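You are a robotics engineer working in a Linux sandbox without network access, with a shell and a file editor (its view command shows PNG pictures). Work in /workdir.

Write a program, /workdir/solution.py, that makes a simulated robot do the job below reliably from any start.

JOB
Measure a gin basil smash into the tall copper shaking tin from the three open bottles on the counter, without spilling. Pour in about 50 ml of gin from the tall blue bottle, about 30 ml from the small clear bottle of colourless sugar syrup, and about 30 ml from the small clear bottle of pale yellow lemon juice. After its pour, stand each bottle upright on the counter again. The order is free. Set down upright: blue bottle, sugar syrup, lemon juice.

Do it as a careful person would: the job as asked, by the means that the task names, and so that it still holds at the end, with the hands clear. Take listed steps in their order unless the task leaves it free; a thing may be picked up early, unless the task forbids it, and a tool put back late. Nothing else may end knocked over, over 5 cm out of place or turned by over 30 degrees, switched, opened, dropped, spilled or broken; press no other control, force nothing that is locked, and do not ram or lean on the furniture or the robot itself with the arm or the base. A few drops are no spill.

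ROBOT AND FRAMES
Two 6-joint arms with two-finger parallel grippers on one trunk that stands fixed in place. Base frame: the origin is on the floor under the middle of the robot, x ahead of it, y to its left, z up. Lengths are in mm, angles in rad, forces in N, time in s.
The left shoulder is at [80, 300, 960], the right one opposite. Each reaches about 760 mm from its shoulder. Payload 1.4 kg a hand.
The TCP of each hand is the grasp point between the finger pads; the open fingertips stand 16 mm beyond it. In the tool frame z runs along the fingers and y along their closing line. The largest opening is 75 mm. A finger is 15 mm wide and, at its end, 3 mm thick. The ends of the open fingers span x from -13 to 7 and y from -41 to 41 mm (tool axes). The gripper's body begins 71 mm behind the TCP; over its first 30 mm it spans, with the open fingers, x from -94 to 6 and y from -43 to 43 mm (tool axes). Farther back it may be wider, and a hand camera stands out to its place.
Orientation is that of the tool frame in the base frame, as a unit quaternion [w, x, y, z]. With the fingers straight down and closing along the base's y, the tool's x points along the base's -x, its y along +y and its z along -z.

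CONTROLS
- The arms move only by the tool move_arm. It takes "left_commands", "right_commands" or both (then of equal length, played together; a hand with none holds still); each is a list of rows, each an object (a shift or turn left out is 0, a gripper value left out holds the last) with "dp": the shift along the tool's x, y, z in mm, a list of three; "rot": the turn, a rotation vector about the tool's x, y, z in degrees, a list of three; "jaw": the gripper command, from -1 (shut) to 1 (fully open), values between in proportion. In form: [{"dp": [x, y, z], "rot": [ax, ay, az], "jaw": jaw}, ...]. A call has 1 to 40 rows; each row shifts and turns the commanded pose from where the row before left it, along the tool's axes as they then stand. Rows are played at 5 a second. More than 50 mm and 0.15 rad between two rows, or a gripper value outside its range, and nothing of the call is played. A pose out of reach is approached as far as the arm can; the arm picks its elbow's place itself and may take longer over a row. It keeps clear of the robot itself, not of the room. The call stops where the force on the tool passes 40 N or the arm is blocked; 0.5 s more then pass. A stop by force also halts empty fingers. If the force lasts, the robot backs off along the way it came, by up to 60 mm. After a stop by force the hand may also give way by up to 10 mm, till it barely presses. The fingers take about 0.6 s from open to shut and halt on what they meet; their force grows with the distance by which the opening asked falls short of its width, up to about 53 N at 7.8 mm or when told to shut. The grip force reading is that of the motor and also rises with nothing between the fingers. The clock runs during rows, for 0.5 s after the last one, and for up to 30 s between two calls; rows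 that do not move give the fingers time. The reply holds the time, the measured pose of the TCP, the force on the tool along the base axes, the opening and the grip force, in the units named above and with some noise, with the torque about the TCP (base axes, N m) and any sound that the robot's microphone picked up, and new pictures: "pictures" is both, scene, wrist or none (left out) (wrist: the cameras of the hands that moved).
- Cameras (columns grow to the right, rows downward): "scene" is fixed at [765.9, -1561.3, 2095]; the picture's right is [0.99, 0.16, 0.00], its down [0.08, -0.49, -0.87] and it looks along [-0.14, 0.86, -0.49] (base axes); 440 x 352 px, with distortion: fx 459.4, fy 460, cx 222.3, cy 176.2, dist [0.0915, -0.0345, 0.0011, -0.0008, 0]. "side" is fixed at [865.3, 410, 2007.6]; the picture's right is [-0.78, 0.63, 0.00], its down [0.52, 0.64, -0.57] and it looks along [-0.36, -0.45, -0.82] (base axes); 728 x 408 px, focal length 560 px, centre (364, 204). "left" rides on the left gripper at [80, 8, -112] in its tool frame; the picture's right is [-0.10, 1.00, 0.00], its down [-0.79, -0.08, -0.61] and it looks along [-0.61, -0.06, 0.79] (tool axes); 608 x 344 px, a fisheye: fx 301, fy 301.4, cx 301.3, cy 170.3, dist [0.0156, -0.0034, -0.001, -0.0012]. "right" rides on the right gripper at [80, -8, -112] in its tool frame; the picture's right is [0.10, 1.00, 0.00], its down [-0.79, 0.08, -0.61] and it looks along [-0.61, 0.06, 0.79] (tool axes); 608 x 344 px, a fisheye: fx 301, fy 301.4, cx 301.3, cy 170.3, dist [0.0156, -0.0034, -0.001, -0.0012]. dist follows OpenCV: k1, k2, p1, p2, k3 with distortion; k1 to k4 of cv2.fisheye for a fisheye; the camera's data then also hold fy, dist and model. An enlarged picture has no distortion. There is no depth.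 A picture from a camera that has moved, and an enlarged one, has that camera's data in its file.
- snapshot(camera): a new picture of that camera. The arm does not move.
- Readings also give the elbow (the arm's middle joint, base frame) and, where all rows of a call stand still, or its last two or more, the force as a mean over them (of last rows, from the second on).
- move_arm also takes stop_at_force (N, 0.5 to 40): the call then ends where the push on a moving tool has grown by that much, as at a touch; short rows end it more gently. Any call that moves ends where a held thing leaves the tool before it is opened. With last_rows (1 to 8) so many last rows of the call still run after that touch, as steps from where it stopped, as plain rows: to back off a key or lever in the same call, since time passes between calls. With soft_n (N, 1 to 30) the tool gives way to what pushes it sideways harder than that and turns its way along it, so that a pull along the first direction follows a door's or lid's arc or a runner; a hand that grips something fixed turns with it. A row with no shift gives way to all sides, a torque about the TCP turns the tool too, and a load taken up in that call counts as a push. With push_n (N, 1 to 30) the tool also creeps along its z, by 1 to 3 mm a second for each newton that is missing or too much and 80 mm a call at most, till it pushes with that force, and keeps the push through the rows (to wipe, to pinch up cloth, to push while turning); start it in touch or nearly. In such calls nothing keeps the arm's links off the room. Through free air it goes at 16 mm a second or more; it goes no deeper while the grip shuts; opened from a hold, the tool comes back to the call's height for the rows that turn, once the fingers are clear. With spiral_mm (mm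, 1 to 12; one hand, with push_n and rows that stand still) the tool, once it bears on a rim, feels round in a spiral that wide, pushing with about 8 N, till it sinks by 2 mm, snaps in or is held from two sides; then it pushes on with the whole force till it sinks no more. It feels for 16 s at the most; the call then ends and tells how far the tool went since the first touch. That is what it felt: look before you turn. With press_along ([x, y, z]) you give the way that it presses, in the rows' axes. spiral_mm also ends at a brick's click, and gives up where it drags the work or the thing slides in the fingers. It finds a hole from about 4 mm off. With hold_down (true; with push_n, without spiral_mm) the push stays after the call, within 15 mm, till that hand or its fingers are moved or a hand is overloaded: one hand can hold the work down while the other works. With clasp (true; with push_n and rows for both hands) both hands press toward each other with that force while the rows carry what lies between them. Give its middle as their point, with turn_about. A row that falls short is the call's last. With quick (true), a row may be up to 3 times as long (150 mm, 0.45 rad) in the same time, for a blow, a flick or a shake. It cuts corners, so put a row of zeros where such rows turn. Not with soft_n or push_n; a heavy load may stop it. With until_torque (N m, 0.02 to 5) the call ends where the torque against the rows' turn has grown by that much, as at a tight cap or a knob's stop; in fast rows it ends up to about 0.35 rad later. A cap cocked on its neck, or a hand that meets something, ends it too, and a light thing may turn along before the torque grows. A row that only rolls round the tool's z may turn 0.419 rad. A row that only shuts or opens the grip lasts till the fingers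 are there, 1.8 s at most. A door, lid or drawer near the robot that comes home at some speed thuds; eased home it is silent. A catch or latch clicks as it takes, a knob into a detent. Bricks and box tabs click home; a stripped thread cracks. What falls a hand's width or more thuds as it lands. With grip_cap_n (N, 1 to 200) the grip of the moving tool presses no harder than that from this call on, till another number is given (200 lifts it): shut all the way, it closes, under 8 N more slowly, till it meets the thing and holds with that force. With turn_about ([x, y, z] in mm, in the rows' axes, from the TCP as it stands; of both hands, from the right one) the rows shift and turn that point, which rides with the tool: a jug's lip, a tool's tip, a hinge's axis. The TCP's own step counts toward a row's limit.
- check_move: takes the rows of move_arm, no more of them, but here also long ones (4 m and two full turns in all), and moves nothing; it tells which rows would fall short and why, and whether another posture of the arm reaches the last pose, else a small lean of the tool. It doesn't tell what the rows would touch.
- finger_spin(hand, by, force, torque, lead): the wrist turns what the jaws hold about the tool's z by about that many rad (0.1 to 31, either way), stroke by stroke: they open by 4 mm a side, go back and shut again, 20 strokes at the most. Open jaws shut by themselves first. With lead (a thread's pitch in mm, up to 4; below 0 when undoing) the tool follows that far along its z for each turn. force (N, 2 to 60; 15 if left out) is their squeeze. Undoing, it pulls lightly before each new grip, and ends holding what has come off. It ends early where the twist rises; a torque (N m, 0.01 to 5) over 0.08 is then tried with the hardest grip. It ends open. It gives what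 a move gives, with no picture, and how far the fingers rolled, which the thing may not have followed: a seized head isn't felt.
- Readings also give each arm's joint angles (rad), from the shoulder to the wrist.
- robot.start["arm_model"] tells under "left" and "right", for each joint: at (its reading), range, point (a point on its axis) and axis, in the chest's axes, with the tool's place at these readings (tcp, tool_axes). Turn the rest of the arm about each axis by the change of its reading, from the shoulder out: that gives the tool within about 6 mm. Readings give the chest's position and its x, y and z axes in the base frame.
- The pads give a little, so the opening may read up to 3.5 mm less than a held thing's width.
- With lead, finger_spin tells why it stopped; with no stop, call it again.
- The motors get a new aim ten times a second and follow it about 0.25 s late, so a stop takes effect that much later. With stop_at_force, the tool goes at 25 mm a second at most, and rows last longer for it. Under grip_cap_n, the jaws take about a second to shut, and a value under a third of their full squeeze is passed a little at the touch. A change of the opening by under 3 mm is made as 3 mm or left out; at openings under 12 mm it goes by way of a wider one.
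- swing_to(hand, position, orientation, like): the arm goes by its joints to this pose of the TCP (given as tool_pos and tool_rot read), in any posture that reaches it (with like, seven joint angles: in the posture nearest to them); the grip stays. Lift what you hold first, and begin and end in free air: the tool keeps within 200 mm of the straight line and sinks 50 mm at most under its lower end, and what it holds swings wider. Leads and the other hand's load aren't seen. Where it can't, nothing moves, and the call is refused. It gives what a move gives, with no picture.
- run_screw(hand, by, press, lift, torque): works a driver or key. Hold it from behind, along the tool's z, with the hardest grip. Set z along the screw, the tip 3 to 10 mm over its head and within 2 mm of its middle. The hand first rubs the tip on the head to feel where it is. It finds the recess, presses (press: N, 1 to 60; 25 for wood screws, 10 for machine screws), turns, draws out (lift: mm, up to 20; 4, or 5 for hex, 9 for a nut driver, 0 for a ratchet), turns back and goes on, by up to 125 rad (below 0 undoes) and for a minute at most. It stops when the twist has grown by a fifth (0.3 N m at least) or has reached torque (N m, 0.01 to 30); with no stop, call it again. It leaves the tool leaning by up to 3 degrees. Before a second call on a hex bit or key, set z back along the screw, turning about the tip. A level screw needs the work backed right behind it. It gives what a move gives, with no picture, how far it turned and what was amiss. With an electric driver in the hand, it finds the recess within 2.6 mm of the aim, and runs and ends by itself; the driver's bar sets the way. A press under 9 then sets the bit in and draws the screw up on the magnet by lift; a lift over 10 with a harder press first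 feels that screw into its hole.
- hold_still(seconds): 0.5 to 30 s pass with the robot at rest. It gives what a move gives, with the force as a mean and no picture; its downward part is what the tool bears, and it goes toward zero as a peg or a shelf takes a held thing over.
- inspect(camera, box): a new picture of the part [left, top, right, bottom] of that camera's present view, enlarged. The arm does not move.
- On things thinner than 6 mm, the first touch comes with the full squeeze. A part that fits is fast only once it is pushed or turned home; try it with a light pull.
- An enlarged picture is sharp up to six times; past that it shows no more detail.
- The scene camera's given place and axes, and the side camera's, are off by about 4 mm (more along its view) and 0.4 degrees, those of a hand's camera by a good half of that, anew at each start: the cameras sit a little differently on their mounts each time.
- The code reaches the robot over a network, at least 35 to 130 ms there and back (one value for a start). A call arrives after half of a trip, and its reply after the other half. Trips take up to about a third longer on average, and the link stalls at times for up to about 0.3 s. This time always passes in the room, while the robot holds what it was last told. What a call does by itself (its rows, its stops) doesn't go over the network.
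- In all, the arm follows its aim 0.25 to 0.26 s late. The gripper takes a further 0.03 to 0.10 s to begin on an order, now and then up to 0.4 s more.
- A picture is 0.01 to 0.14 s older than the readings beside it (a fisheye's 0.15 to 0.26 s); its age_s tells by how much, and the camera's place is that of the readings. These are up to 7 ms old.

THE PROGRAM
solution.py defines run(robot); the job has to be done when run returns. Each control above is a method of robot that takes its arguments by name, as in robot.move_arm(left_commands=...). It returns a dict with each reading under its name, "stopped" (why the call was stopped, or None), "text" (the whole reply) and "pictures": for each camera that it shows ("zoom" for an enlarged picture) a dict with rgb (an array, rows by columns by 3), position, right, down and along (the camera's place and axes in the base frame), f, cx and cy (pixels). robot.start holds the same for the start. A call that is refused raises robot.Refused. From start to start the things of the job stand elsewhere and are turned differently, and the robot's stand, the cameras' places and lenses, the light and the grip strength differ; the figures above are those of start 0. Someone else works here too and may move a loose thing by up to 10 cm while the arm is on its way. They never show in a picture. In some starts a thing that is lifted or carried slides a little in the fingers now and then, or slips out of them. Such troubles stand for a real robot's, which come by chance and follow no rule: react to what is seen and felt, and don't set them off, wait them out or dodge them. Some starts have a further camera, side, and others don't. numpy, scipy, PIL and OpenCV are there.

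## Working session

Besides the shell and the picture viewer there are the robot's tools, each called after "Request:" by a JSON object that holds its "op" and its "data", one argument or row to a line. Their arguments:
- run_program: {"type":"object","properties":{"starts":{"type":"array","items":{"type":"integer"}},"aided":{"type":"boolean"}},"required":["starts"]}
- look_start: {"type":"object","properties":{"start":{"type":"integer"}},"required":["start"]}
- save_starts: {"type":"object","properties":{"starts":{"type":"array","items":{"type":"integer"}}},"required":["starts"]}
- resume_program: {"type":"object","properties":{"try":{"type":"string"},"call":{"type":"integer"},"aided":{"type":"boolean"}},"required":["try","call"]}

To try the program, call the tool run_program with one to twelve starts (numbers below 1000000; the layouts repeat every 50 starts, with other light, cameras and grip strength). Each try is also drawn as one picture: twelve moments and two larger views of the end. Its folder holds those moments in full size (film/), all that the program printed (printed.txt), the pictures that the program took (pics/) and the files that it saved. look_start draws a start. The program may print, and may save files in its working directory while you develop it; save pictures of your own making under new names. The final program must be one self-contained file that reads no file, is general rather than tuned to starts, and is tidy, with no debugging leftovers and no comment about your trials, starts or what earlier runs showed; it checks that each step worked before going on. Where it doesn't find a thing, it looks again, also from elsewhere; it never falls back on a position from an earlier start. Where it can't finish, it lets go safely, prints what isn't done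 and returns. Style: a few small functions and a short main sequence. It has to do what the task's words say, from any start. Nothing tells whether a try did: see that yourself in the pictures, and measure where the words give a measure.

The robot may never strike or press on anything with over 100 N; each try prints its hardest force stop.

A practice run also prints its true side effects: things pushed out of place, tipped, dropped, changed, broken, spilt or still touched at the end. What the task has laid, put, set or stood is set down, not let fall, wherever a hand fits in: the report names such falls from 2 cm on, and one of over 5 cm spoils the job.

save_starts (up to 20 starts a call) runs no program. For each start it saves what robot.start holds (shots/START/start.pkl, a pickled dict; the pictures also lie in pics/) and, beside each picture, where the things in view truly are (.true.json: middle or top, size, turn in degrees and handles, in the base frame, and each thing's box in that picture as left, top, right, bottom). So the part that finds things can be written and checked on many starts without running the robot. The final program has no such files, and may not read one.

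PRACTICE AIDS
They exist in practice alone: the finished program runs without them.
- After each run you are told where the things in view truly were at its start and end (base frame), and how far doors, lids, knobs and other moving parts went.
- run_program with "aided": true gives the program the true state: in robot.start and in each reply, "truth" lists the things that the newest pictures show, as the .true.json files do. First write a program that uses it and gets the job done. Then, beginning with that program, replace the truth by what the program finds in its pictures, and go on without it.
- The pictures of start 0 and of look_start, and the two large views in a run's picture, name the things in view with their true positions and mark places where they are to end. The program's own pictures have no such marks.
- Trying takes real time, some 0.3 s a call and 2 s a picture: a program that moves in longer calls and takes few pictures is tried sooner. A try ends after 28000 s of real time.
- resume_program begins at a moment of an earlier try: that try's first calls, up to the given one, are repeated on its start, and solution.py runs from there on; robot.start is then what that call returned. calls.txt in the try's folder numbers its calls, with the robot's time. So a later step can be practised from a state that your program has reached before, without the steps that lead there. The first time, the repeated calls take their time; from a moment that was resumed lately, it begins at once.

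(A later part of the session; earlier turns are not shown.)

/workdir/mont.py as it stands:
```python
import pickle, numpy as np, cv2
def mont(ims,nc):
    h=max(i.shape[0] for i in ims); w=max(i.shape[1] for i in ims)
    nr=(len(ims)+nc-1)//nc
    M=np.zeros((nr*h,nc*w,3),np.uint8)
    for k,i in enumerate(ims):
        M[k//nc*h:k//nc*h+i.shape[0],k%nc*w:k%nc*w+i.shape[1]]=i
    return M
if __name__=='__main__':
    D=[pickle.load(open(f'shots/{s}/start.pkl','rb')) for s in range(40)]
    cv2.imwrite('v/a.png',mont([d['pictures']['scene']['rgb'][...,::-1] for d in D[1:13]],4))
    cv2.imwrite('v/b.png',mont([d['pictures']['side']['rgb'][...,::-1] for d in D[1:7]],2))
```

View /workdir/v/a.png

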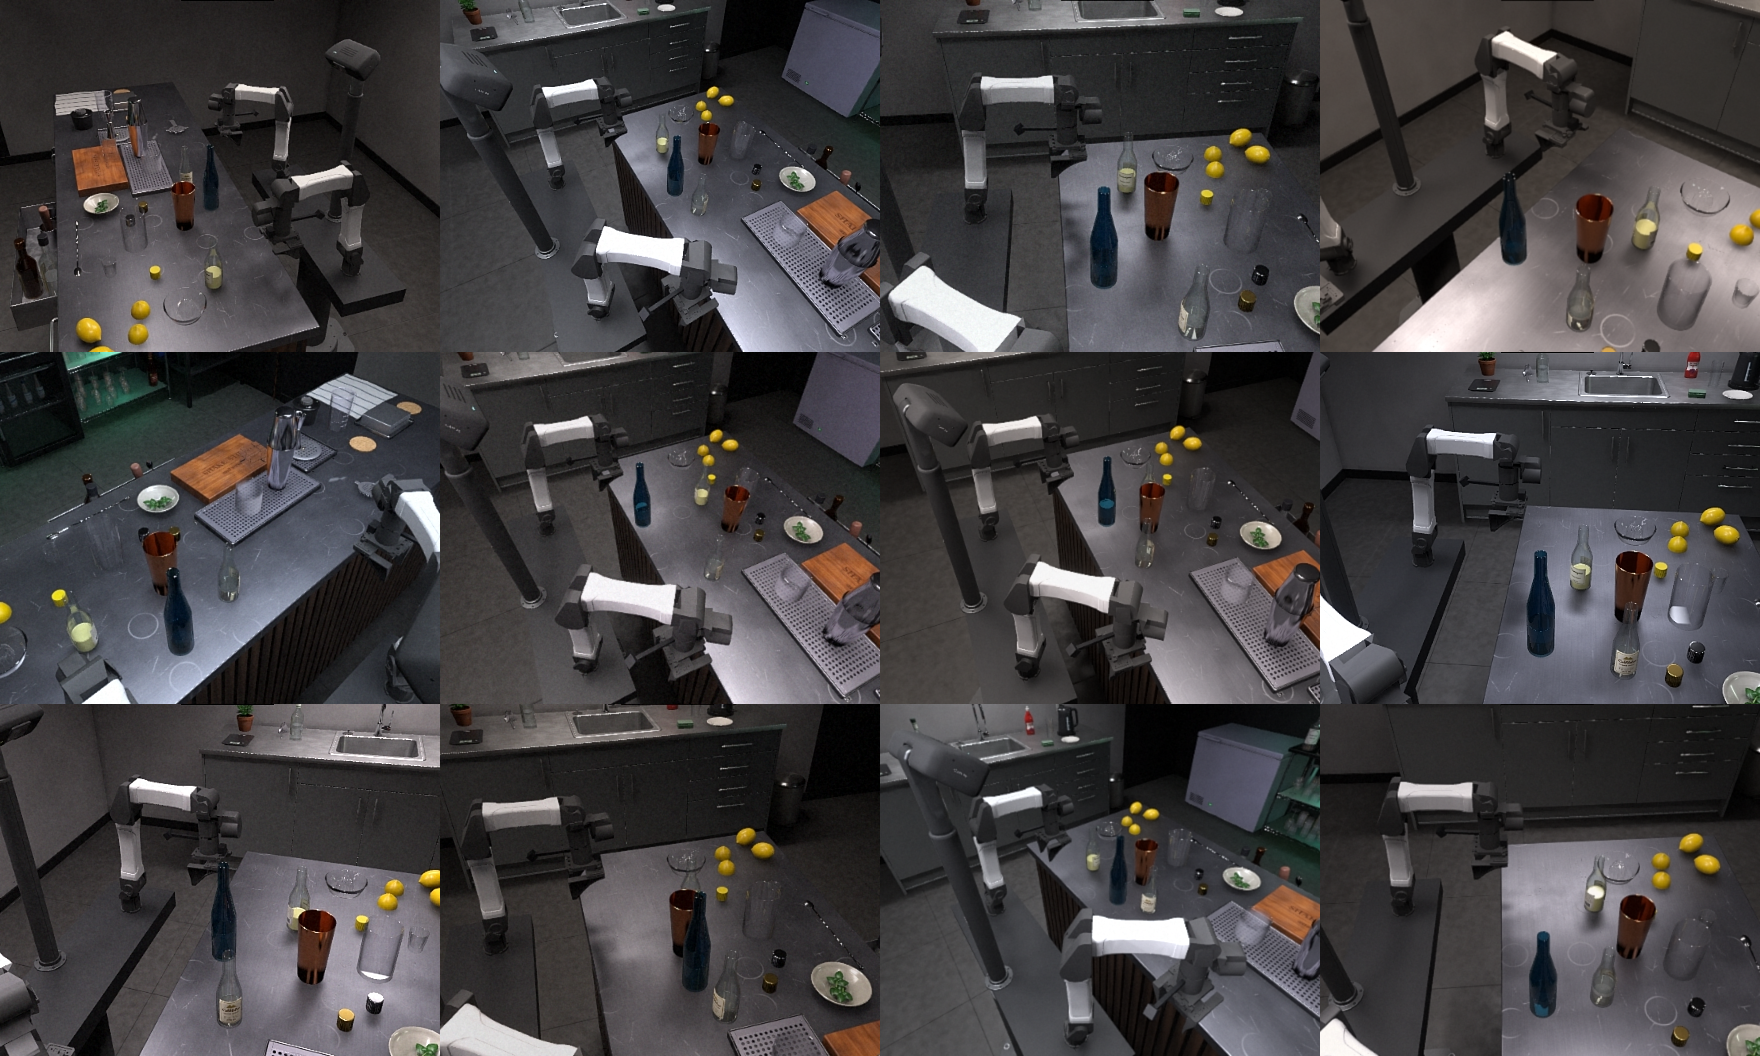

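View /workdir/v/b.png

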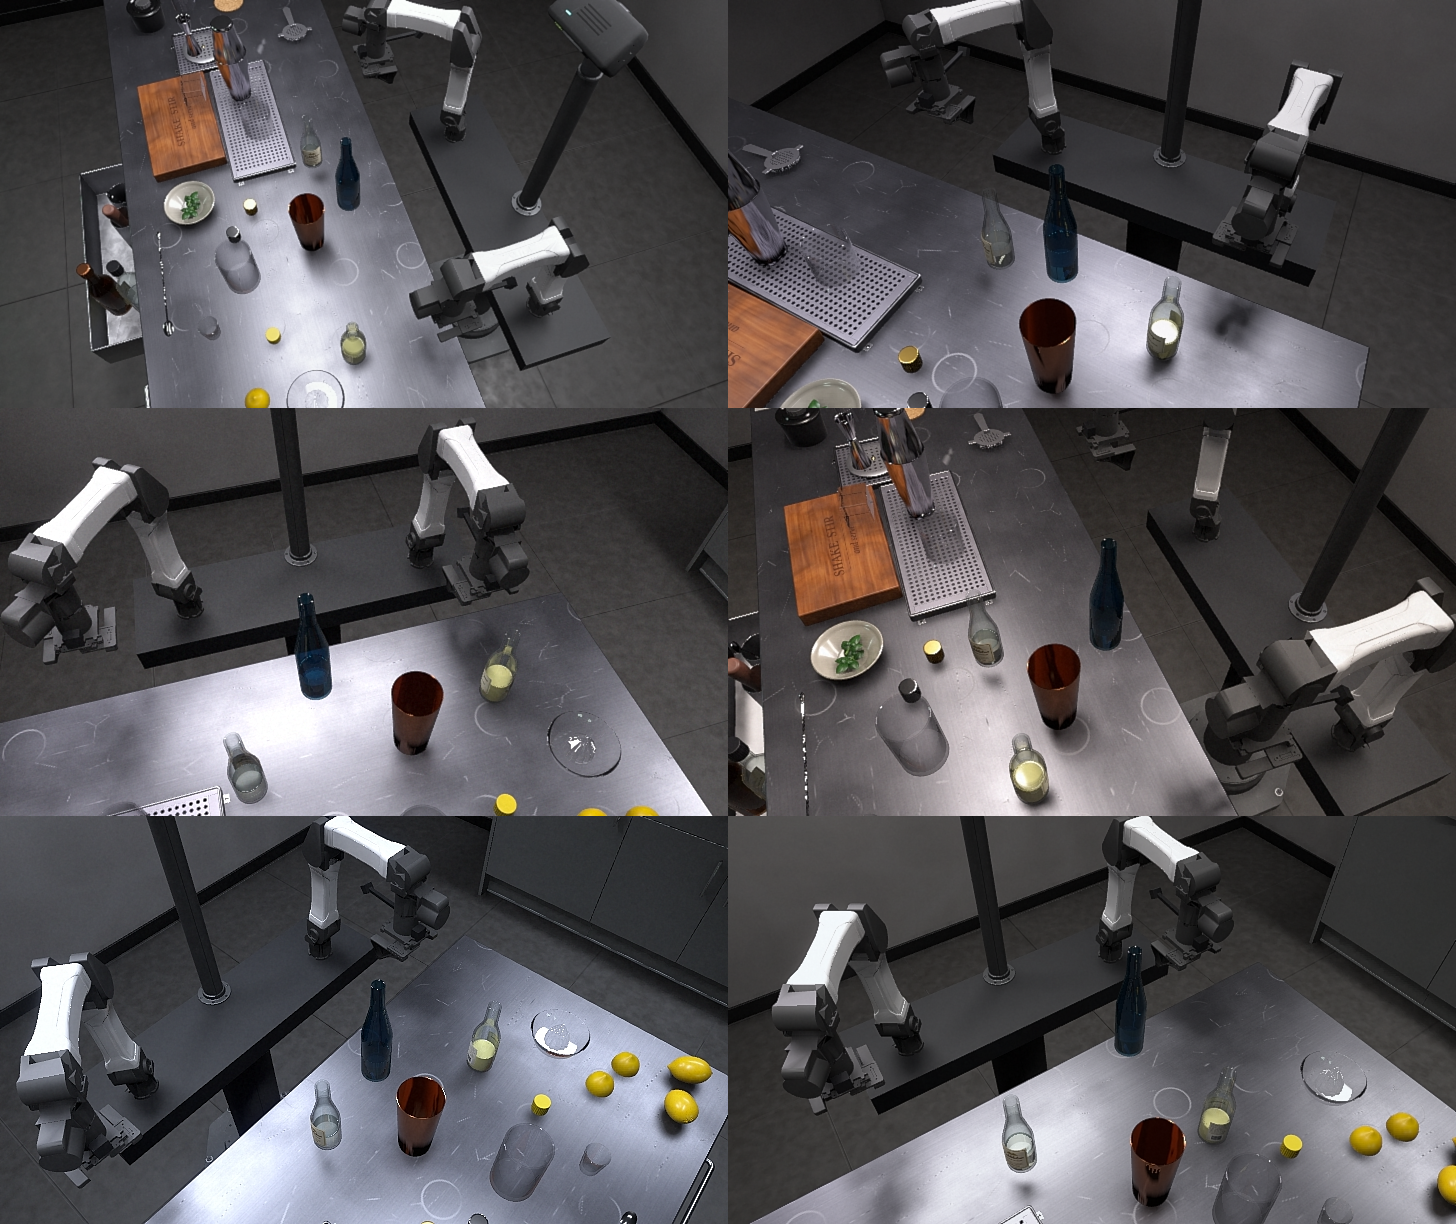

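```bash
cd /workdir; cat > solution.py <<'E'
import numpy as np, json
def run(robot):
    s = robot.start
    print(s.keys())
    print(json.dumps(s.get('truth'), default=str))
    print([a for a in dir(robot) if not a.startswith('_')])
    import os
    print(os.getcwd())
    T = s['truth']
    for cam in ('side', 'scene'):
        P = s['pictures'][cam]
        things = T if isinstance(T, list) else T[cam]
        for t in things:
            if 'bottle' in t['name'] or 'copper' in t['name']:
                d = np.array(t['centre']) - P['position']
                z = d @ P['along']
                u, v = P['cx'] + P['f'] * (d @ P['right']) / z, P['cy'] + P['f'] * (d @ P['down']) / z
                h = P['f'] * t['size'][2] / z * 0.55
                r = robot.inspect(camera=cam, box=[int(u - h), int(v - h), int(u + h), int(v + h)])
                Z = r['pictures']['zoom']
                print(cam, t['name'], [int(u - h), int(v - h), int(u + h), int(v + h)], {a: (b if a != 'rgb' else b.shape) for a, b in Z.items()}, r.get('t'))
    print(r['text'])
    for k in range(3):
        r = robot.move_arm(left_commands=[{'dp': [0, 0, -30]}] * 3)
        print(r['text'])
    for k in range(3):
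        r = robot.move_arm(left_commands=[{'dp': [0, 0, 0]}])
        print(r['t'], r['left_tool_pos'])
    r = robot.move_arm(left_commands=[{'rot': [0, -6, 0]}] * 9, pictures='wrist')
    print(r['text'])
    print(robot.check_move(left_commands=[{'dp': [0, 0, 900]}]))
    r = robot.inspect(camera='left', box=[0, 0, 608, 344])
    print({a: (b if a != 'rgb' else b.shape) for a, b in r['pictures']['zoom'].items()})
E
```

```text
(no output)
```

Request:
{"op": "run_program", "data": {
  "starts": [2],
  "aided": true
}}

```text
start 2: the program ran to its end; ended at 9 s after 17 calls; force stops 0; side effects: none; picture: runs/003_start2/film.png
truly, at the start (base frame, mm): gin bottle middle [478.0, -34.0, 1080.0], turned 3.0 degrees; copper tin middle [686.0, 64.0, 1028.0], turned -178.0 degrees; mixing counter top [740.0, -500.0, 940.0], turned -90.0 degrees; sugar syrup bottle middle [510.0, -162.0, 1038.0], turned 52.0 degrees; lemon juice bottle middle [546.0, 211.0, 1038.0], turned 58.0 degrees; lemon juicer middle [740.0, 380.0, 973.0], turned -90.0 degrees
truly, at the end (base frame, mm): gin bottle middle [478.0, -34.0, 1080.0], turned 3.0 degrees; copper tin middle [686.0, 64.0, 1028.0], turned -178.0 degrees; mixing counter top [740.0, -500.0, 940.0], turned -90.0 degrees; sugar syrup bottle middle [510.0, -162.0, 1038.0], turned 52.0 degrees; lemon juice bottle middle [546.0, 211.0, 1038.0], turned 58.0 degrees
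0.1, 0.0]
right_moment: [0.02, -0.02, 0.01]
right_finger_gap: 75.0
right_grasp_force: 0.1
right_joint angles: [-0.632, 0.023, 0.0, 1.585, 1.529, 1.581, -0.628]
right_elbow: [80.9, -315.0, 1224.0]
left joints allow a turn about the tool's z of: [2.094, -2.094]
chest position: [0.1, -0.1, 960.2]
chest axes: [[1.0, 0.0, 0.0], [0.0, 1.0, 0.0], [0.0, 0.0, 1.0]]
4.4 [305.1, 299.9, 1033.0]
5.2 [305.2, 299.9, 1033.1]
6.1 [305.2, 299.9, 1033.1]
t: 8.5
left_tool_pos: [303.9, 300.5, 1036.4]
left_tool_rot: [0.455, 0.003, 0.891, 0.0]
left_contact_force: [1.3, 2.2, 3.9]
left_moment: [0.0, 0.11, -0.02]
left_finger_gap: 75.0
left_grasp_force: 0.0
left_joint angles: [-0.003, -0.792, 0.0, 2.334, 0.656, 1.566, -0.009]
left_elbow: [-108.1, 299.0, 1144.9]
right_tool_pos: [236.7, -463.1, 1035.0]
right_tool_rot: [-0.001, 0.002, 1.0, -0.006]
right_contact_force: [0.4, -0.2, 0.1]
right_moment: [0.0, 0.01, 0.0]
right_finger_gap: 75.0
right_grasp_force: 0.0
right_joint angles: [-0.63, 0.023, 0.0, 1.585, 1.529, 1.581, -0.628]
right_elbow: [80.9, -315.0, 1224.0]
left joints allow a turn about the tool's z of: [2.094, -2.269]
chest position: [0.1, -0.1, 960.2]
chest axes: [[1.0, 0.0, 0.0], [0.0, 1.0, 0.0], [0.0, 0.0, 1.0]]
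{'stopped': None, 'text': 'left hand would fall short: row 1 (row 1: the arm is stretched; short by 338.0 mm and 0.0 rad; no clear posture reaches the last pose from here)', 'left hand would fall short': 'row 1 (row 1: the arm is stretched; short by 338.0 mm and 0.0 rad; no clear posture reaches the last pose from here)', 'truth': [{'name': 'gin bottle', 'centre': [478.0, -34.0, 1080.0], 'size': [65.0, 65.0, 281.0], 'yaw': 3.0, 'tilt': 0, 'foot_top_z': [940.0, 1221.0]}, {'name': 'copper tin', 'centre': [686.0, 64.0, 1028.0], 'size': [88.0, 84.0, 175.0], 'yaw': -178.0, 'tilt': 0, 'foot_top_z': [940.0, 1115.0]}, {'name': 'mixing counter', 'top': [740.0, -500.0, 940.0], 'size': [1960.0, 700.0], 'yaw': -90.0}, {'name': 'sugar syrup bottle', 'centre': [510.0, -162.0, 1038.0], 'size': [58.0, 58.0, 197.0], 'yaw': 52.0, 'tilt': 0, 'foot_top_z': [940.0, 1137.0]}, {'name': 'lemon juice bottle', 'centre': [546.0, 211.0, 1038.0], 'size': [58.0, 58.0, 197.0], 'yaw': 58.0, 'tilt': 0, 'foot_top_z': [940.0, 1137.0]}], 'pictures': {}}
{'position': array([ 166.7,  308.3, 1037.2]), 'right': array([0.0617, 0.9947, 0.0824]), 'down': array([-0.0357, -0.0803,  0.9961]), 'along': array([ 0.9974, -0.0644,  0.0306]), 'f': 141.7, 'cx': 303.8, 'cy': 303.8, 'age_s': 0.231, 'rgb': (608, 608, 3)}
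```

```bash
cd /workdir; ls -R runs/003_start2; cat runs/003_start2/calls.txt; head -c 7000 runs/003_start2/printed.txt
```

```text
runs/003_start2:
calls.txt
film
film.png
pics
printed.txt
solution.py

runs/003_start2/film:
00_0s.png
01_0s.png
02_0s.png
03_5s.png
04_5s.png
05_5s.png
06_5s.png
07_5s.png
08_5s.png
09_9s.png
10_9s.png
11_9s.png

runs/003_start2/pics:
000_left.json
000_left.png
000_right.json
000_right.png
000_scene.json
000_scene.png
000_side.json
000_side.png
001_zoom.json
001_zoom.png
002_zoom.json
002_zoom.png
003_zoom.json
003_zoom.png
004_zoom.json
004_zoom.png
005_zoom.json
005_zoom.png
006_zoom.json
006_zoom.png
007_zoom.json
007_zoom.png
008_zoom.json
008_zoom.png
016_left.json
016_left.png
018_zoom.json
018_zoom.png
1 0.1 s inspect
2 0.3 s inspect
3 0.4 s inspect
4 0.5 s inspect
5 0.7 s inspect
6 0.8 s inspect
7 0.9 s inspect
8 1.1 s inspect
9 1.9 s move_arm
10 2.7 s move_arm
11 3.6 s move_arm
12 4.4 s move_arm
13 5.2 s move_arm
14 6.1 s move_arm
15 8.5 s move_arm
16 8.6 s check_move
17 8.8 s inspect
dict_keys(['stopped', 'text', 't', 'left_tool_pos', 'left_tool_rot', 'left_contact_force', 'left_moment', 'left_finger_gap', 'left_grasp_force', 'left_joint angles', 'left_elbow', 'right_tool_pos', 'right_tool_rot', 'right_contact_force', 'right_moment', 'right_finger_gap', 'right_grasp_force', 'right_joint angles', 'right_elbow', 'chest position', 'chest axes', 'truth', 'pictures', 'arm_model'])
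[{"name": "gin bottle", "centre": [478.0, -34.0, 1080.0], "size": [65.0, 65.0, 281.0], "yaw": 3.0, "tilt": 0, "foot_top_z": [940.0, 1221.0]}, {"name": "copper tin", "centre": [686.0, 64.0, 1028.0], "size": [88.0, 84.0, 175.0], "yaw": -178.0, "tilt": 0, "foot_top_z": [940.0, 1115.0]}, {"name": "mixing counter", "top": [740.0, -500.0, 940.0], "size": [1960.0, 700.0], "yaw": -90.0}, {"name": "sugar syrup bottle", "centre": [510.0, -162.0, 1038.0], "size": [58.0, 58.0, 197.0], "yaw": 52.0, "tilt": 0, "foot_top_z": [940.0, 1137.0]}, {"name": "lemon juice bottle", "centre": [546.0, 211.0, 1038.0], "size": [58.0, 58.0, 197.0], "yaw": 58.0, "tilt": 0, "foot_top_z": [940.0, 1137.0]}, {"name": "lemon juicer", "centre": [740.0, 380.0, 973.0], "size": [132.0, 132.0, 66.0], "yaw": -90.0, "tilt": 0, "foot_top_z": [940.0, 1006.0]}]
['Refused', 'start']
/workdir/runs/003_start2
side gin bottle [249, 142, 415, 308] {'position': array([1076.1,  338.9, 1852.8]), 'right': array([-0.4566,  0.8896,  0.    ]), 'down': array([ 0.6352,  0.326 , -0.7002]), 'along': array([-0.6229, -0.3197, -0.7139]), 'f': 1377.6, 'cx': 442.7, 'cy': 152.4, 'age_s': 0.115, 'rgb': (408, 728, 3)} None
side copper tin [264, 291, 382, 408] {'position': array([1076.1,  338.9, 1852.8]), 'right': array([-0.4566,  0.8896,  0.    ]), 'down': array([ 0.6352,  0.326 , -0.7002]), 'along': array([-0.6229, -0.3197, -0.7139]), 'f': 1954.5, 'cx': 507.0, 'cy': -303.4, 'age_s': 0.112, 'rgb': (408, 728, 3)} None
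side sugar syrup bottle [212, 172, 323, 283] {'position': array([1076.1,  338.9, 1852.8]), 'right': array([-0.4566,  0.8896,  0.    ]), 'down': array([ 0.6352,  0.326 , -0.7002]), 'along': array([-0.6229, -0.3197, -0.7139]), 'f': 2060.2, 'cx': 718.7, 'cy': 117.6, 'age_s': 0.052, 'rgb': (408, 728, 3)} None
side lemon juice bottle [375, 253, 503, 380] {'position': array([1076.1,  338.9, 1852.8]), 'right': array([-0.4566,  0.8896,  0.    ]), 'down': array([ 0.6352,  0.326 , -0.7002]), 'along': array([-0.6229, -0.3197, -0.7139]), 'f': 1800.6, 'cx': 123.1, 'cy': -157.4, 'age_s': 0.059, 'rgb': (408, 728, 3)} None
scene gin bottle [193, 127, 276, 210] {'position': array([  88.3, -691.6, 1852.8]), 'right': array([ 0.8901, -0.4558,  0.    ]), 'down': array([-0.3324, -0.6491, -0.6843]), 'along': array([ 0.3119,  0.609 , -0.7292]), 'f': 1230.2, 'cx': 168.5, 'cy': 207.6, 'age_s': 0.067, 'rgb': (351, 440, 3)} None
scene copper tin [243, 124, 288, 169] {'position': array([  88.3, -691.6, 1852.8]), 'right': array([ 0.8901, -0.4558,  0.    ]), 'down': array([-0.3324, -0.6491, -0.6843]), 'along': array([ 0.3119,  0.609 , -0.7292]), 'f': 2273.3, 'cx': -117.4, 'cy': 407.1, 'age_s': 0.064, 'rgb': (351, 440, 3)} None
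scene sugar syrup bottle [229, 166, 289, 226] {'position': array([  88.3, -691.6, 1852.8]), 'right': array([ 0.8901, -0.4558,  0.    ]), 'down': array([-0.3324, -0.6491, -0.6843]), 'along': array([ 0.3119,  0.609 , -0.7292]), 'f': 1704.3, 'cx': 5.2, 'cy': 59.7, 'age_s': 0.071, 'rgb': (351, 440, 3)} None
scene lemon juice bottle [196, 111, 245, 159] {'position': array([  88.3, -691.6, 1852.8]), 'right': array([ 0.8901, -0.4558,  0.    ]), 'down': array([-0.3324, -0.6491, -0.6843]), 'along': array([ 0.3119,  0.609 , -0.7292]), 'f': 2131.8, 'cx': 233.1, 'cy': 476.6, 'age_s': 0.067, 'rgb': (351, 440, 3)} None
7.35 times; it has an f, cx and cy of its own
t: 1.9
left_tool_pos: [305.8, 299.9, 1032.4]
left_tool_rot: [0.0, 0.005, 1.0, 0.003]
left_contact_force: [-1.9, -0.9, -1.9]
left_moment: [-0.03, -0.03, 0.0]
left_finger_gap: 75.0
left_grasp_force: 0.2
left_joint angles: [0.005, 0.086, 0.0, 1.527, 1.529, 1.578, -0.003]
left_elbow: [102.1, 300.0, 1223.1]
left hand out of reach, approached as far as the arm can: row 1 (row 1: joint 4 at its end (1 is at the shoulder); short by 28.0 mm and 0.0 rad)
right_tool_pos: [236.6, -463.2, 1035.0]
right_tool_rot: [-0.001, 0.002, 1.0, -0.006]
right_contact_force: [-0.2, -0.5, 0.6]
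right_moment: [-0.03, 0.0, -0.01]
right_finger_gap: 75.0
right_grasp_force: 0.1
right_joint angles: [-0.632, 0.023, 0.0, 1.585, 1.529, 1.581, -0.628]
right_elbow: [80.9, -315.0, 1224.0]
left joints allow a turn about the tool's z of: [2.094, -2.094]
chest position: [0.1, -0.1, 960.2]
chest axes: [[1.0, 0.0, 0.0], [0.0, 1.0, 0.0], [0.0, 0.0, 1.0]]
t: 2.7
left_tool_pos: [305.0, 299.8, 1033.0]
left_tool_rot: [-0.001, 0.005, 1.0, 0.003]
left_contact_force: [-2.8, 0.4, -2.1]
left_moment: [0.0, -0.06, -0.05]
left_finger_gap: 75.0
left_grasp_force: 0.0
left_joint angles: [0.005, 0.086, 0.0, 1.527, 1.532, 1.578, -0.003]
left_elbow: [102.1, 300.0, 1223.1]
left hand out of reach, approached as far as the arm can: row 1 (row 1: joint 4 at its end (1 is at the shoulder); short by 30.0 mm and 0.0 rad)
right_tool_pos: [236.6, -463.2, 1035.0]
right_tool_rot: [-0.001, 0.002, 1.0, -0.006]
right_contact_force: [-0.1, 0.3, 0.1]
right_moment: [-0.04, 0.01, 0.01]
right_finger_gap: 75.0
right_grasp_force: 0.1
right_joint angles: [-0.632, 0.023, 0.0, 1.585, 1.529, 1.581, -0.628]
right_elbow: [80.9, -315.0, 1224.0]
left joints allow a turn about the tool's z of: [2.094, -2.094]
chest position: [0.1, -0.1, 960.2]
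chest axes: [[1.0, 0.0, 0.0], [0.0, 1.0, 0.0], [0.0, 0.0, 1.0]]
t: 3.6
left_tool_pos: [305.1, 299.9, 1033.0]
left_tool_rot: [-0.001, 0.004, 1.0, 0.003]
left_contact_force: [0.9, 0.4, -1.3]
left_moment: [0.03, 0.0, 0.0]
left_finger_gap: 75.0
left_grasp_force: 0.1
left_joint angles: [0.005, 0.086, 0.0, 1.527, 1.531, 1.576, -0.003]
left_elbow: [102.1, 300.0, 1223.1]
left hand out of reach, approached as far as the arm can: row 1 (row 1: joint 4 at its end (1 is at the shoulder); short by 30.0 mm and 0.0 rad)
right_tool_pos: [236.6, -463.2, 1035.0]
right_tool_rot: [-0.001, 0.002, 1.0, -0.006]
right_contact_force: [0.5, -0.1, 0.0]
right_moment: [0.02, -0.02, 0.01]
right_finger_gap: 75.0
right_grasp_force: 0.1
right_joint angles: [-0.632, 0.023, 0.0, 1.585, 1.529, 1.581, -0.628]
right_elbow: [80.9, -315.0, 1224.0]
left joints allow a turn about the tool's z of: [2.094, -2.094]
chest position: [0.1, -0.1, 960.2]
chest axes: [[1.0, 0.0, 0.0], [0.0, 1.0, 0.0], [0.0, 0.0, 1.0]]
4.4 [305.1, 299.9, 1033.0]
5.2 [305.2, 299.9, 1033.1]
6.1 [305.2, 299.9, 1033.1]
t: 8.5
left_tool_pos: [303.9, 300.5, 1036.4]
left_tool_rot: [0.455, 0.003, 0.891, 0.0]
left_contact_force: [1.3, 2.2, 3.9]
left_moment: [0.0, 0.11, -0.02]
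left_finger_gap: 75.0
left_grasp_force: 0.0
left_joint angles: [-0.003, -0.792, 0.0, 2.334, 0.656, 1.566, -0.009]
left_elbow: [-108.1, 299.0, 1144.9]
right_tool_pos: [236.7, -463.1, 1035.0]
right_tool_rot: [-0.001, 0.002, 1.0, -0.006]
right_contact_fo
```

View /workdir/runs/003_start2/film.png

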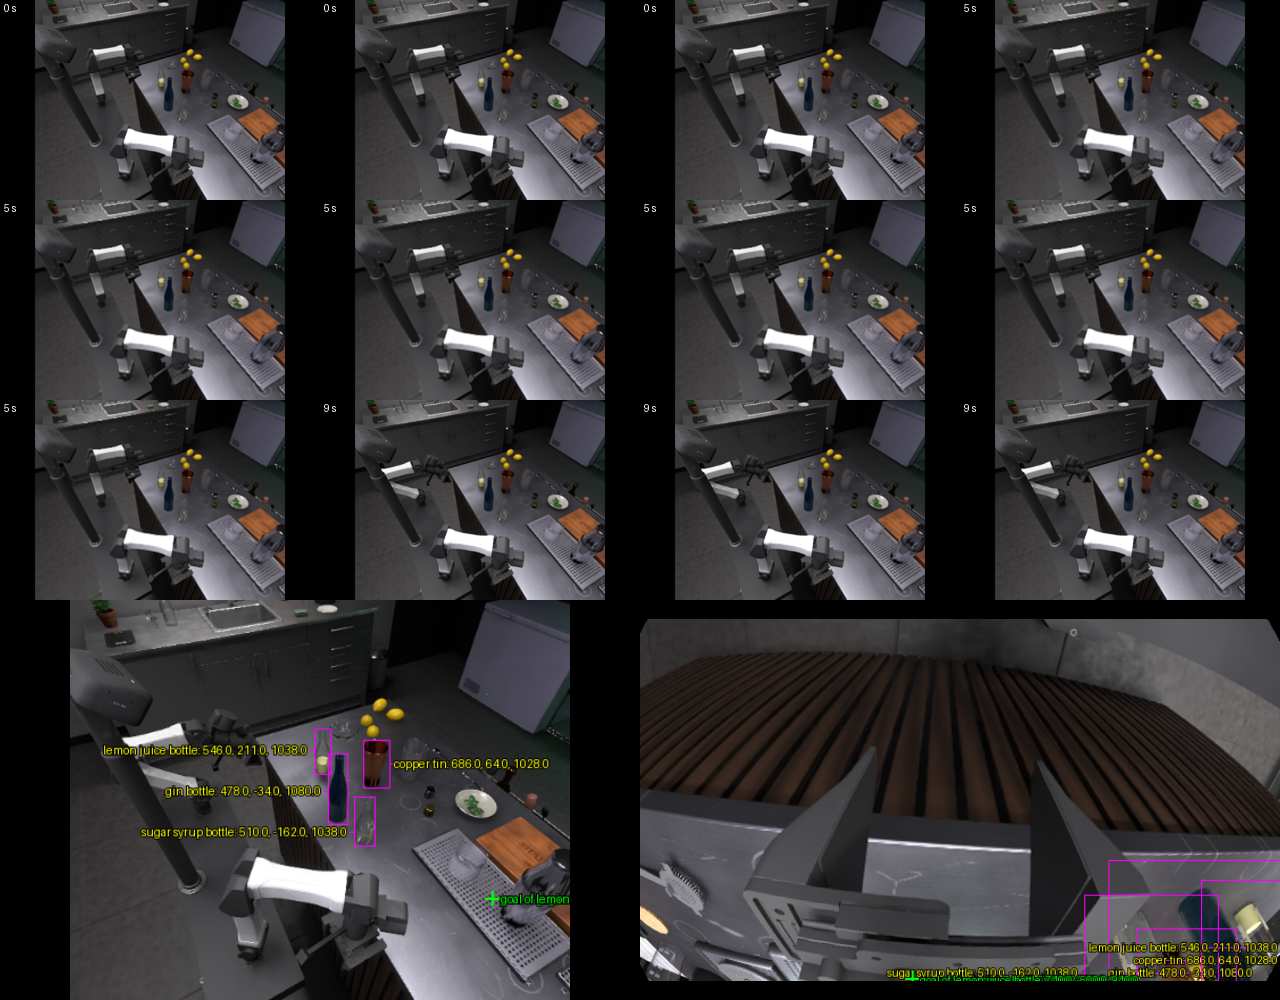

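```bash
cd /workdir; python3 -c "
from mont import *
R='runs/003_start2/pics/'
cv2.imwrite('v/a.png',mont([cv2.imread(R+f'{k:03d}_zoom.png')[:,160:570] for k in (1,2,3,4)]+[cv2.imread(R+f'{k:03d}_zoom.png')[:,15:425] for k in (5,6,7,8)],4))
cv2.imwrite('v/b.png',mont([cv2.imread(R+'016_left.png')[::-1,::-1],cv2.imread(R+'018_zoom.png')[::-1,::-1]],2))
"
```

```text
(no output)
```

View /workdir/v/a.png

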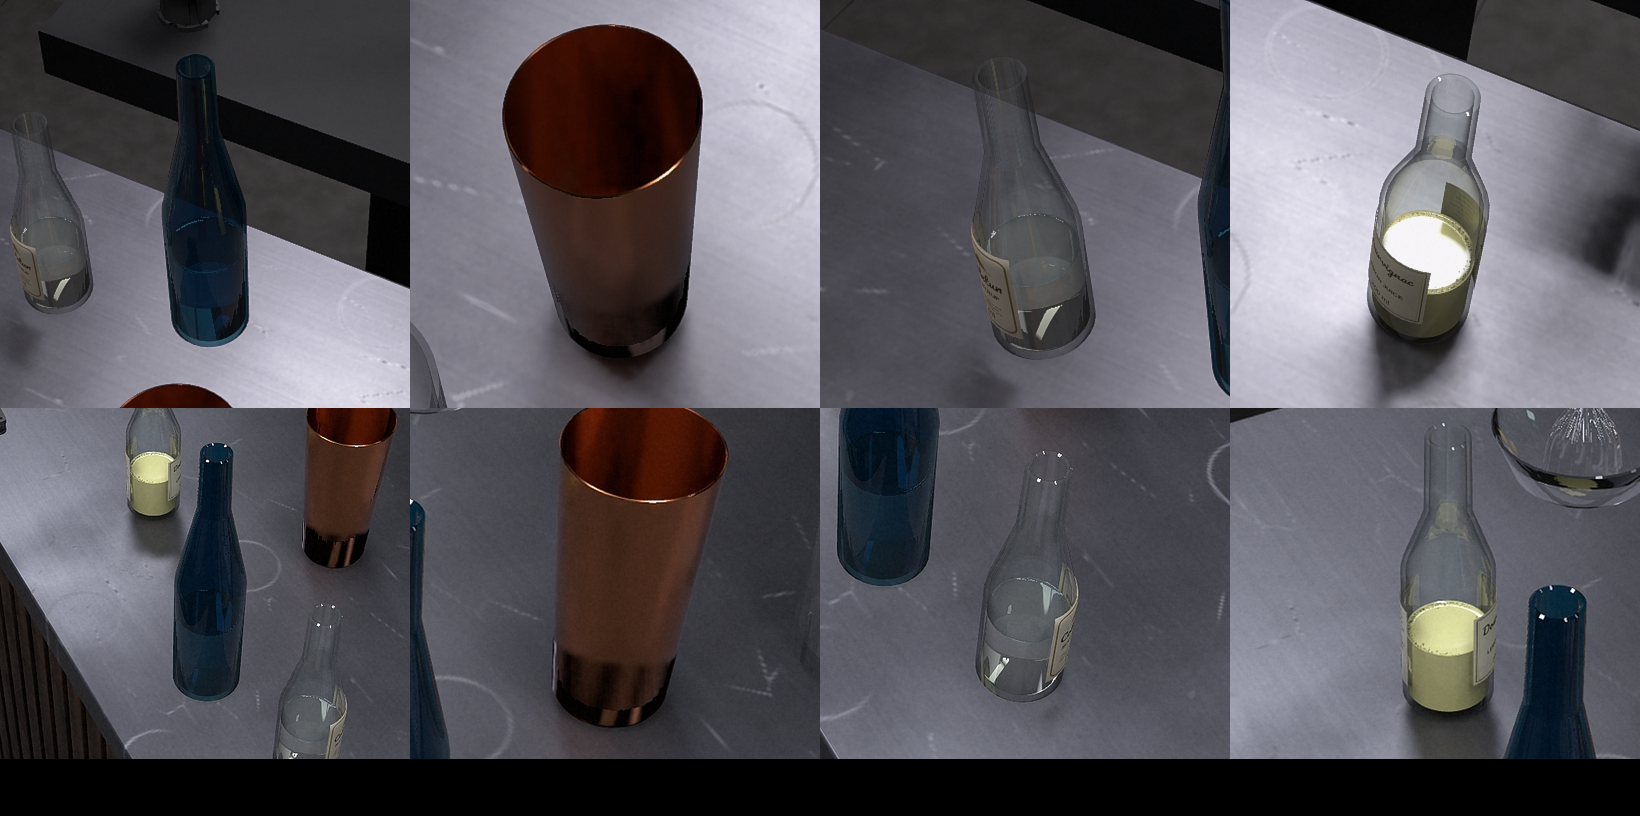

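View /workdir/v/b.png

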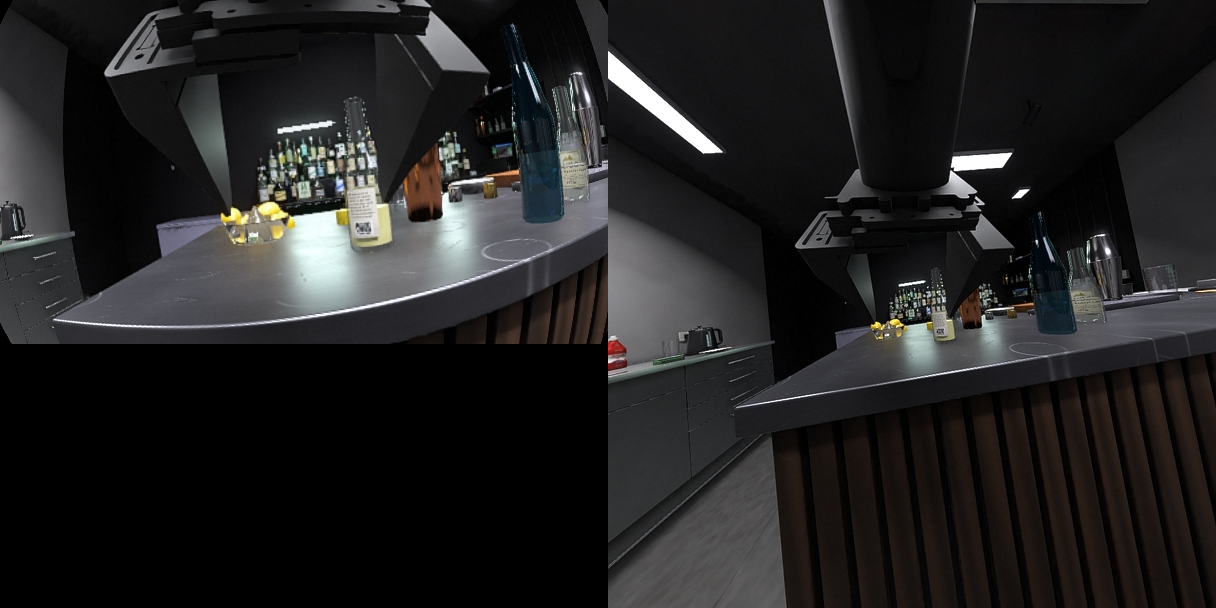

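```bash
cd /workdir; cat > dev.py <<'E'
import numpy as np, pickle, cv2
from scipy.spatial.transform import Rotation as Rot
np.set_printoptions(precision=2, suppress=True, linewidth=200)
UP = np.array([0., 0., 1.])
def unit(v): return v / np.linalg.norm(v)
def quat(q): return Rot.from_quat([q[1], q[2], q[3], q[0]]).as_matrix()
def wxyz(R):
    q = Rot.from_matrix(R).as_quat(); return [float(q[3]), float(q[0]), float(q[1]), float(q[2])]
def rv(v): return Rot.from_rotvec(v).as_matrix()
def tool(az, pitch, roll=0.):
    az, pitch, roll = np.radians([az, pitch, roll])
    z = np.array([np.cos(az) * np.cos(pitch), np.sin(az) * np.cos(pitch), -np.sin(pitch)])
    y = np.array([-np.sin(az), np.cos(az), 0.])
    return np.column_stack([np.cross(y, z), y, z]) @ rv([0, 0, roll])
BASE = {'left': np.array([60., 300., 960.]), 'right': np.array([60., -300., 960.])}
def ik(hand, p, R):
    W = p + R @ [-44., 0, -166.4] - BASE[hand]
    j0 = np.arctan2(W[1], W[0])
    e = np.array([np.cos(j0), np.sin(j0), 0]); n = np.array([-e[1], e[0], 0])
    z = R[:, 2]
    d = unit(z - n * (z @ n))
    j5 = np.arccos(z @ n)
    ax = np.cross(n, d)
    j6 = np.arctan2(-(R[:, 1] @ ax), R[:, 0] @ ax)
    P = W - 74 * d - 20 * e
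    r = np.linalg.norm(P)
    c = (264 ** 2 + r * r - 252.2 ** 2) / (2 * 264 * r)
    if c > 1: return None
    el = np.arctan2(P[2], P @ e) + np.arccos(c)
    E = 264 * (np.cos(el) * e + np.sin(el) * UP)
    F = P - E
    j1 = np.pi / 2 - el
    s = -np.arctan2(F[2], F @ e) + 0.240
    j3 = s + np.pi / 2 - j1
    j4 = -np.arctan2(d[2], d @ e) - s
    return np.array([j0, j1, j3, j4, j5, j6])
class Arm:
    def __init__(s, robot, hand, log=None):
        s.r, s.h = robot, hand
        s.last = robot.start
        s.p, s.R = s.read()
    def read(s): return np.array(s.last[s.h + '_tool_pos']), quat(s.last[s.h + '_tool_rot'])
    def joints(s): return np.array(s.last[s.h + '_joint angles'])[[0, 1, 3, 4, 5, 6]]
    def err(s):
        p, R = s.read()
        return p - s.p, np.degrees(Rot.from_matrix(s.R.T @ R).as_rotvec())
    def play(s, poses, hold=0, jaw=None, **kw):
        rows = []
        for p, R in poses:
            rows.append({'dp': (s.R.T @ (p - s.p)).tolist(), 'rot': np.degrees(Rot.from_matrix(s.R.T @ R).as_rotvec()).tolist()})
            s.p, s.R = np.array(p, float), R
        rows += [{'dp': [0, 0, 0]} for _ in range(hold)]
        if jaw is not None: rows[0]['jaw'] = jaw
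        pics = kw.pop('pictures', None)
        for k in range(0, len(rows), 40):
            if pics and k + 40 >= len(rows): kw['pictures'] = pics
            s.last = s.r.move_arm(**{s.h + '_commands': rows[k:k + 40]}, **kw)
            extra = [l for l in s.last['text'].split('\n') if not any(w in l for w in ('_tool_', '_force:', '_moment', '_gap', '_joint', '_elbow', 'chest', 'joints allow')) and not l.startswith('t:')]
            if extra: print('   note', s.last['t'], extra)
            if s.last['stopped']: print('STOPPED', s.last['stopped']); break
        return s.last
    def go(s, p, R=None, v=25, w=6, about=(0, 0, 0), **kw):
        R = s.R if R is None else R
        about = np.array(about, float)
        a = Rot.from_matrix(s.R.T @ R).as_rotvec()
        p0, p1 = s.p + s.R @ about, np.array(p) + R @ about
        n = int(max(1, np.ceil(np.linalg.norm(p1 - p0) / v), np.ceil(np.degrees(np.linalg.norm(a)) / w)))
        poses = []
        for k in range(1, n + 1):
            Rk = s.R @ rv(a * k / n)
            poses.append((p0 + (p1 - p0) * k / n - Rk @ about, Rk))
        return s.play(poses, **kw)
    def swing(s, p, R):
        s.last = s.r.swing_to(hand=s.h, position=[float(x) for x in p], orientation=wxyz(R))
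        s.p, s.R = np.array(p, float), R
def thing(r, name):
    for t in r['truth']:
        if name in t['name']: return t
def proj(P, X):
    d = np.asarray(X, float) - P['position']
    x, y, z = d @ P['right'], d @ P['down'], d @ P['along']
    m = P.get('model')
    if m == 'fisheye':
        r = np.hypot(x, y); t = np.arctan2(r, z); k = P['dist']
        s = t * (1 + k[0] * t**2 + k[1] * t**4 + k[2] * t**6 + k[3] * t**8) / np.maximum(r, 1e-9)
        x, y = x * s, y * s
    else:
        x, y = x / z, y / z
        if m == 'radial':
            k = P['dist']; r2 = x * x + y * y; s = 1 + k[0] * r2 + k[1] * r2**2 + k[4] * r2**3
            x, y = x * s + 2 * k[2] * x * y + k[3] * (r2 + 2 * x * x), y * s + k[2] * (r2 + 2 * y * y) + 2 * k[3] * x * y
    return np.stack([P['cx'] + P['f'] * x, P['cy'] + P.get('fy', P['f']) * y], -1)
def zoom(robot, P, cam, X, rad):
    u, v = proj(P, X); h = P['f'] * rad / np.linalg.norm(np.array(X) - P['position'])
    H, W = P['rgb'].shape[:2]
    box = [max(0, u - h), max(0, v - h), min(W, u + h), min(H, v + h)]
    try:
        return robot.inspect(camera=cam, box=[int(b) for b in box])
    except Exception as e:
        print('zoom refused', e)
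E
cat > solution.py <<'E'
import sys; sys.path.insert(0, '/workdir')
from dev import *
def run(robot):
    s = robot.start
    A = Arm(robot, 'right')
    print('ik', ik('right', *A.read()), A.joints())
    zoom(robot, s['pictures']['side'], 'side', A.p + [0, 0, 80], 170)
    zoom(robot, s['pictures']['side'], 'side', np.array(s['left_tool_pos']) + [0, 0, 80], 170)
    zoom(robot, s['pictures']['scene'], 'scene', A.p + [0, 0, 80], 170)
    def rep(t): print(t, A.last['t'], 'err', *A.err(), 'ik', ik('right', *A.read()) - A.joints(), 'F', A.last['right_contact_force'], A.last['right_moment'])
    A.go(A.p + [40, 0, 60], tool(-20, 50)); rep('a')
    A.go([330, -300, 1100], tool(0, 17)); rep('b')
    for k in range(8):
        A.go(A.p + [0, 0, 1.5]); rep('up')
    for k in range(8):
        A.go(A.p + [0, 0, -1.5]); rep('dn')
    for k in range(8):
        A.go(A.p + [0, 1.5, 0]); rep('y')
    for k in range(8):
        R = A.R @ rv([0, 0, np.radians(0.5)])
        A.go(A.p + (A.R - R) @ [-44, 0, 0], R); rep('roll'); print(A.joints()[5] * 57.3)
    A.swing([330, -300, 1100], tool(0, 17)); rep('swing')
    g = np.array(thing(s, 'syrup')['centre']); d = g - BASE['right']; az = np.degrees(np.arctan2(d[1], d[0])); d[2] = 0; d = unit(d)
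    for dist in (170, 110, 60):
        p = g - d * dist; p[2] = 1030
        A.go(p, tool(az, 17), pictures='both', hold=2); rep('near')
        P = A.last['pictures']['right']
        print(A.last['pictures'].keys(), proj(P, [g - [0, 0, 98], g + [0, 0, 98]]))
        zoom(robot, P, 'right', g, 110)
    zoom(robot, s['pictures']['side'], 'side', A.p - d * 80, 170)
    zoom(robot, s['pictures']['scene'], 'scene', A.p - d * 80, 170)
E
```

```text
(no output)
```

Request:
{"op": "run_program", "data": {
  "starts": [2],
  "aided": true
}}

```text
start 2: the program ran to its end; ended at 39 s after 46 calls; force stops 0; side effects: none; picture: runs/004_start2/film.png
truly, at the start (base frame, mm): gin bottle middle [478.0, -34.0, 1080.0], turned 3.0 degrees; copper tin middle [686.0, 64.0, 1028.0], turned -178.0 degrees; mixing counter top [740.0, -500.0, 940.0], turned -90.0 degrees; sugar syrup bottle middle [510.0, -162.0, 1038.0], turned 52.0 degrees; lemon juice bottle middle [546.0, 211.0, 1038.0], turned 58.0 degrees; lemon juicer middle [740.0, 380.0, 973.0], turned -90.0 degrees
truly, at the end (base frame, mm): gin bottle middle [478.0, -34.0, 1080.0], turned 3.0 degrees; copper tin middle [686.0, 64.0, 1028.0], turned -178.0 degrees; mixing counter top [740.0, -500.0, 940.0], turned -90.0 degrees; sugar syrup bottle middle [510.0, -162.0, 1038.0], turned 52.0 degrees; lemon juice bottle middle [546.0, 211.0, 1038.0], turned 58.0 degrees; sugar syrup bottle cap middle [780.0, -170.0, 958.0], turned -90.0 degrees; double rocks glass middle [700.0, -410.0, 1014.0], turned -90.0 degrees; gin bottle cap middle [840.0, -100.0, 958.0], turned -90.0 degrees; drip grate top [718.0, -485.0, 962.0], turned -90.0 degrees; mixing glass middle [840.0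, 25.0, 1014.0], turned -90.0 degrees; lemon juicer middle [740.0, 380.0, 973.0], turned -90.0 degrees
-0.7  0.1  0.4] [ 0.05 -0.07 -0.32] ik [-0. -0. -0.  0. -0. -0.] F [0.7, -1.5, 0.9] [-0.06, 0.01, 0.06]
y 23.0 err [-0.9 -0.1  0.7] [-0.04 -0.07 -0.25] ik [-0.  0. -0.  0. -0. -0.] F [2.0, -2.2, 0.9] [-0.05, -0.02, 0.09]
y 23.9 err [-0.7 -0.5  0.9] [ 0.12 -0.07 -0.23] ik [ 0.  0. -0.  0.  0.  0.] F [0.1, -3.3, 1.4] [-0.04, 0.02, 0.08]
y 24.8 err [-1.  -0.4  0.7] [ 0.05 -0.07 -0.32] ik [-0.  0. -0.  0. -0. -0.] F [1.0, -2.8, 2.5] [-0.05, -0.01, 0.05]
roll 25.6 err [-0.8  -0.38  0.5 ] [-0.09 -0.07 -0.43] ik [-0.  0. -0.  0. -0. -0.] F [-0.8, 0.9, 0.9] [-0.05, 0.03, 0.01]
1.7189999999999999
roll 26.5 err [-0.6  -0.47  0.29] [ 0.29 -0.01 -0.22] ik [ 0.  0. -0.  0.  0.  0.] F [-1.1, -1.8, -0.7] [-0.05, 0.0, 0.05]
2.4066
roll 27.3 err [-0.1  -0.75  0.39] [ 0.22 -0.17 -0.24] ik [-0.  0.  0. -0. -0. -0.] F [-0.8, 0.0, -0.8] [-0.06, -0.06, -0.01]
2.9222999999999995
roll 28.1 err [-0.21 -0.24  0.17] [ 0.08 -0.08 -0.35] ik [ 0.  0.  0.  0. -0. -0.] F [-0.4, 0.0, -0.2] [0.0, -0.01, 0.01]
3.3234
roll 29.0 err [-0.11 -0.22 -0.14] [ 0.1  -0.01 -0.44] ik [ 0. -0.  0.  0.  0.  0.] F [0.0, -0.5, 0.5] [-0.03, -0.01, -0.02]
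3.7245
roll 30.1 err [-0.02  0.3   0.64] [-0.2  -0.16 -0.57] ik [-0.  0. -0.  0. -0. -0.] F [1.8, -1.3, 0.9] [-0.05, -0.02, 0.05]
4.1255999999999995
roll 30.9 err [-0.02  0.01  0.62] [ 0.02 -0.17 -0.38] ik [-0. -0. -0.  0. -0. -0.] F [-0.2, -0.3, -0.8] [-0.04, -0.02, 0.03]
4.8132
roll 31.8 err [0.07 0.83 0.3 ] [-0.44 -0.15 -0.54] ik [-0. -0.  0. -0. -0. -0.] F [-1.2, -1.0, 0.9] [-0.05, -0.01, 0.04]
5.0996999999999995
swing 32.7 err [0.6 0.3 0.5] [ 0.02 -0.07 -0.16] ik [ 0. -0. -0.  0.  0.  0.] F [0.3, 1.8, 0.3] [0.03, 0.0, -0.04]
   note 34.7 ['left_mean force: [0.12, -0.37, 0.16]', 'right_mean force: [-0.23, -1.66, 1.96]']
near 34.7 err [-0.67 -1.06  2.4 ] [0.55 0.07 0.34] ik [ 0. -0. -0.  0.  0.  0.] F [-0.9, -1.3, 1.4] [0.0, 0.08, 0.01]
dict_keys(['scene', 'right']) [[308.01  13.12]
 [291.1  198.58]]
   note 36.5 ['left_mean force: [0.06, -0.18, -0.13]', 'right_mean force: [-3.08, -1.77, -2.28]']
near 36.5 err [-2.73 -1.95 -5.  ] [0.39 0.66 0.24] ik [ 0. -0. -0.  0.  0.  0.] F [-2.4, -2.1, -2.6] [0.0, 0.03, -0.03]
dict_keys(['scene', 'right']) [[309.64  12.76]
 [289.32 234.14]]
   note 38.3 ['left_mean force: [-0.24, 0.2, -0.29]', 'right_mean force: [-3.58, -2.21, -1.77]']
near 38.3 err [-2.34 -1.71 -3.6 ] [0.39 0.66 0.24] ik [ 0.  0. -0.  0.  0.  0.] F [-3.1, -1.8, 0.0] [0.0, 0.02, 0.01]
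dict_keys(['scene', 'right']) [[314.2   -2.51]
 [288.88 265.66]]
```

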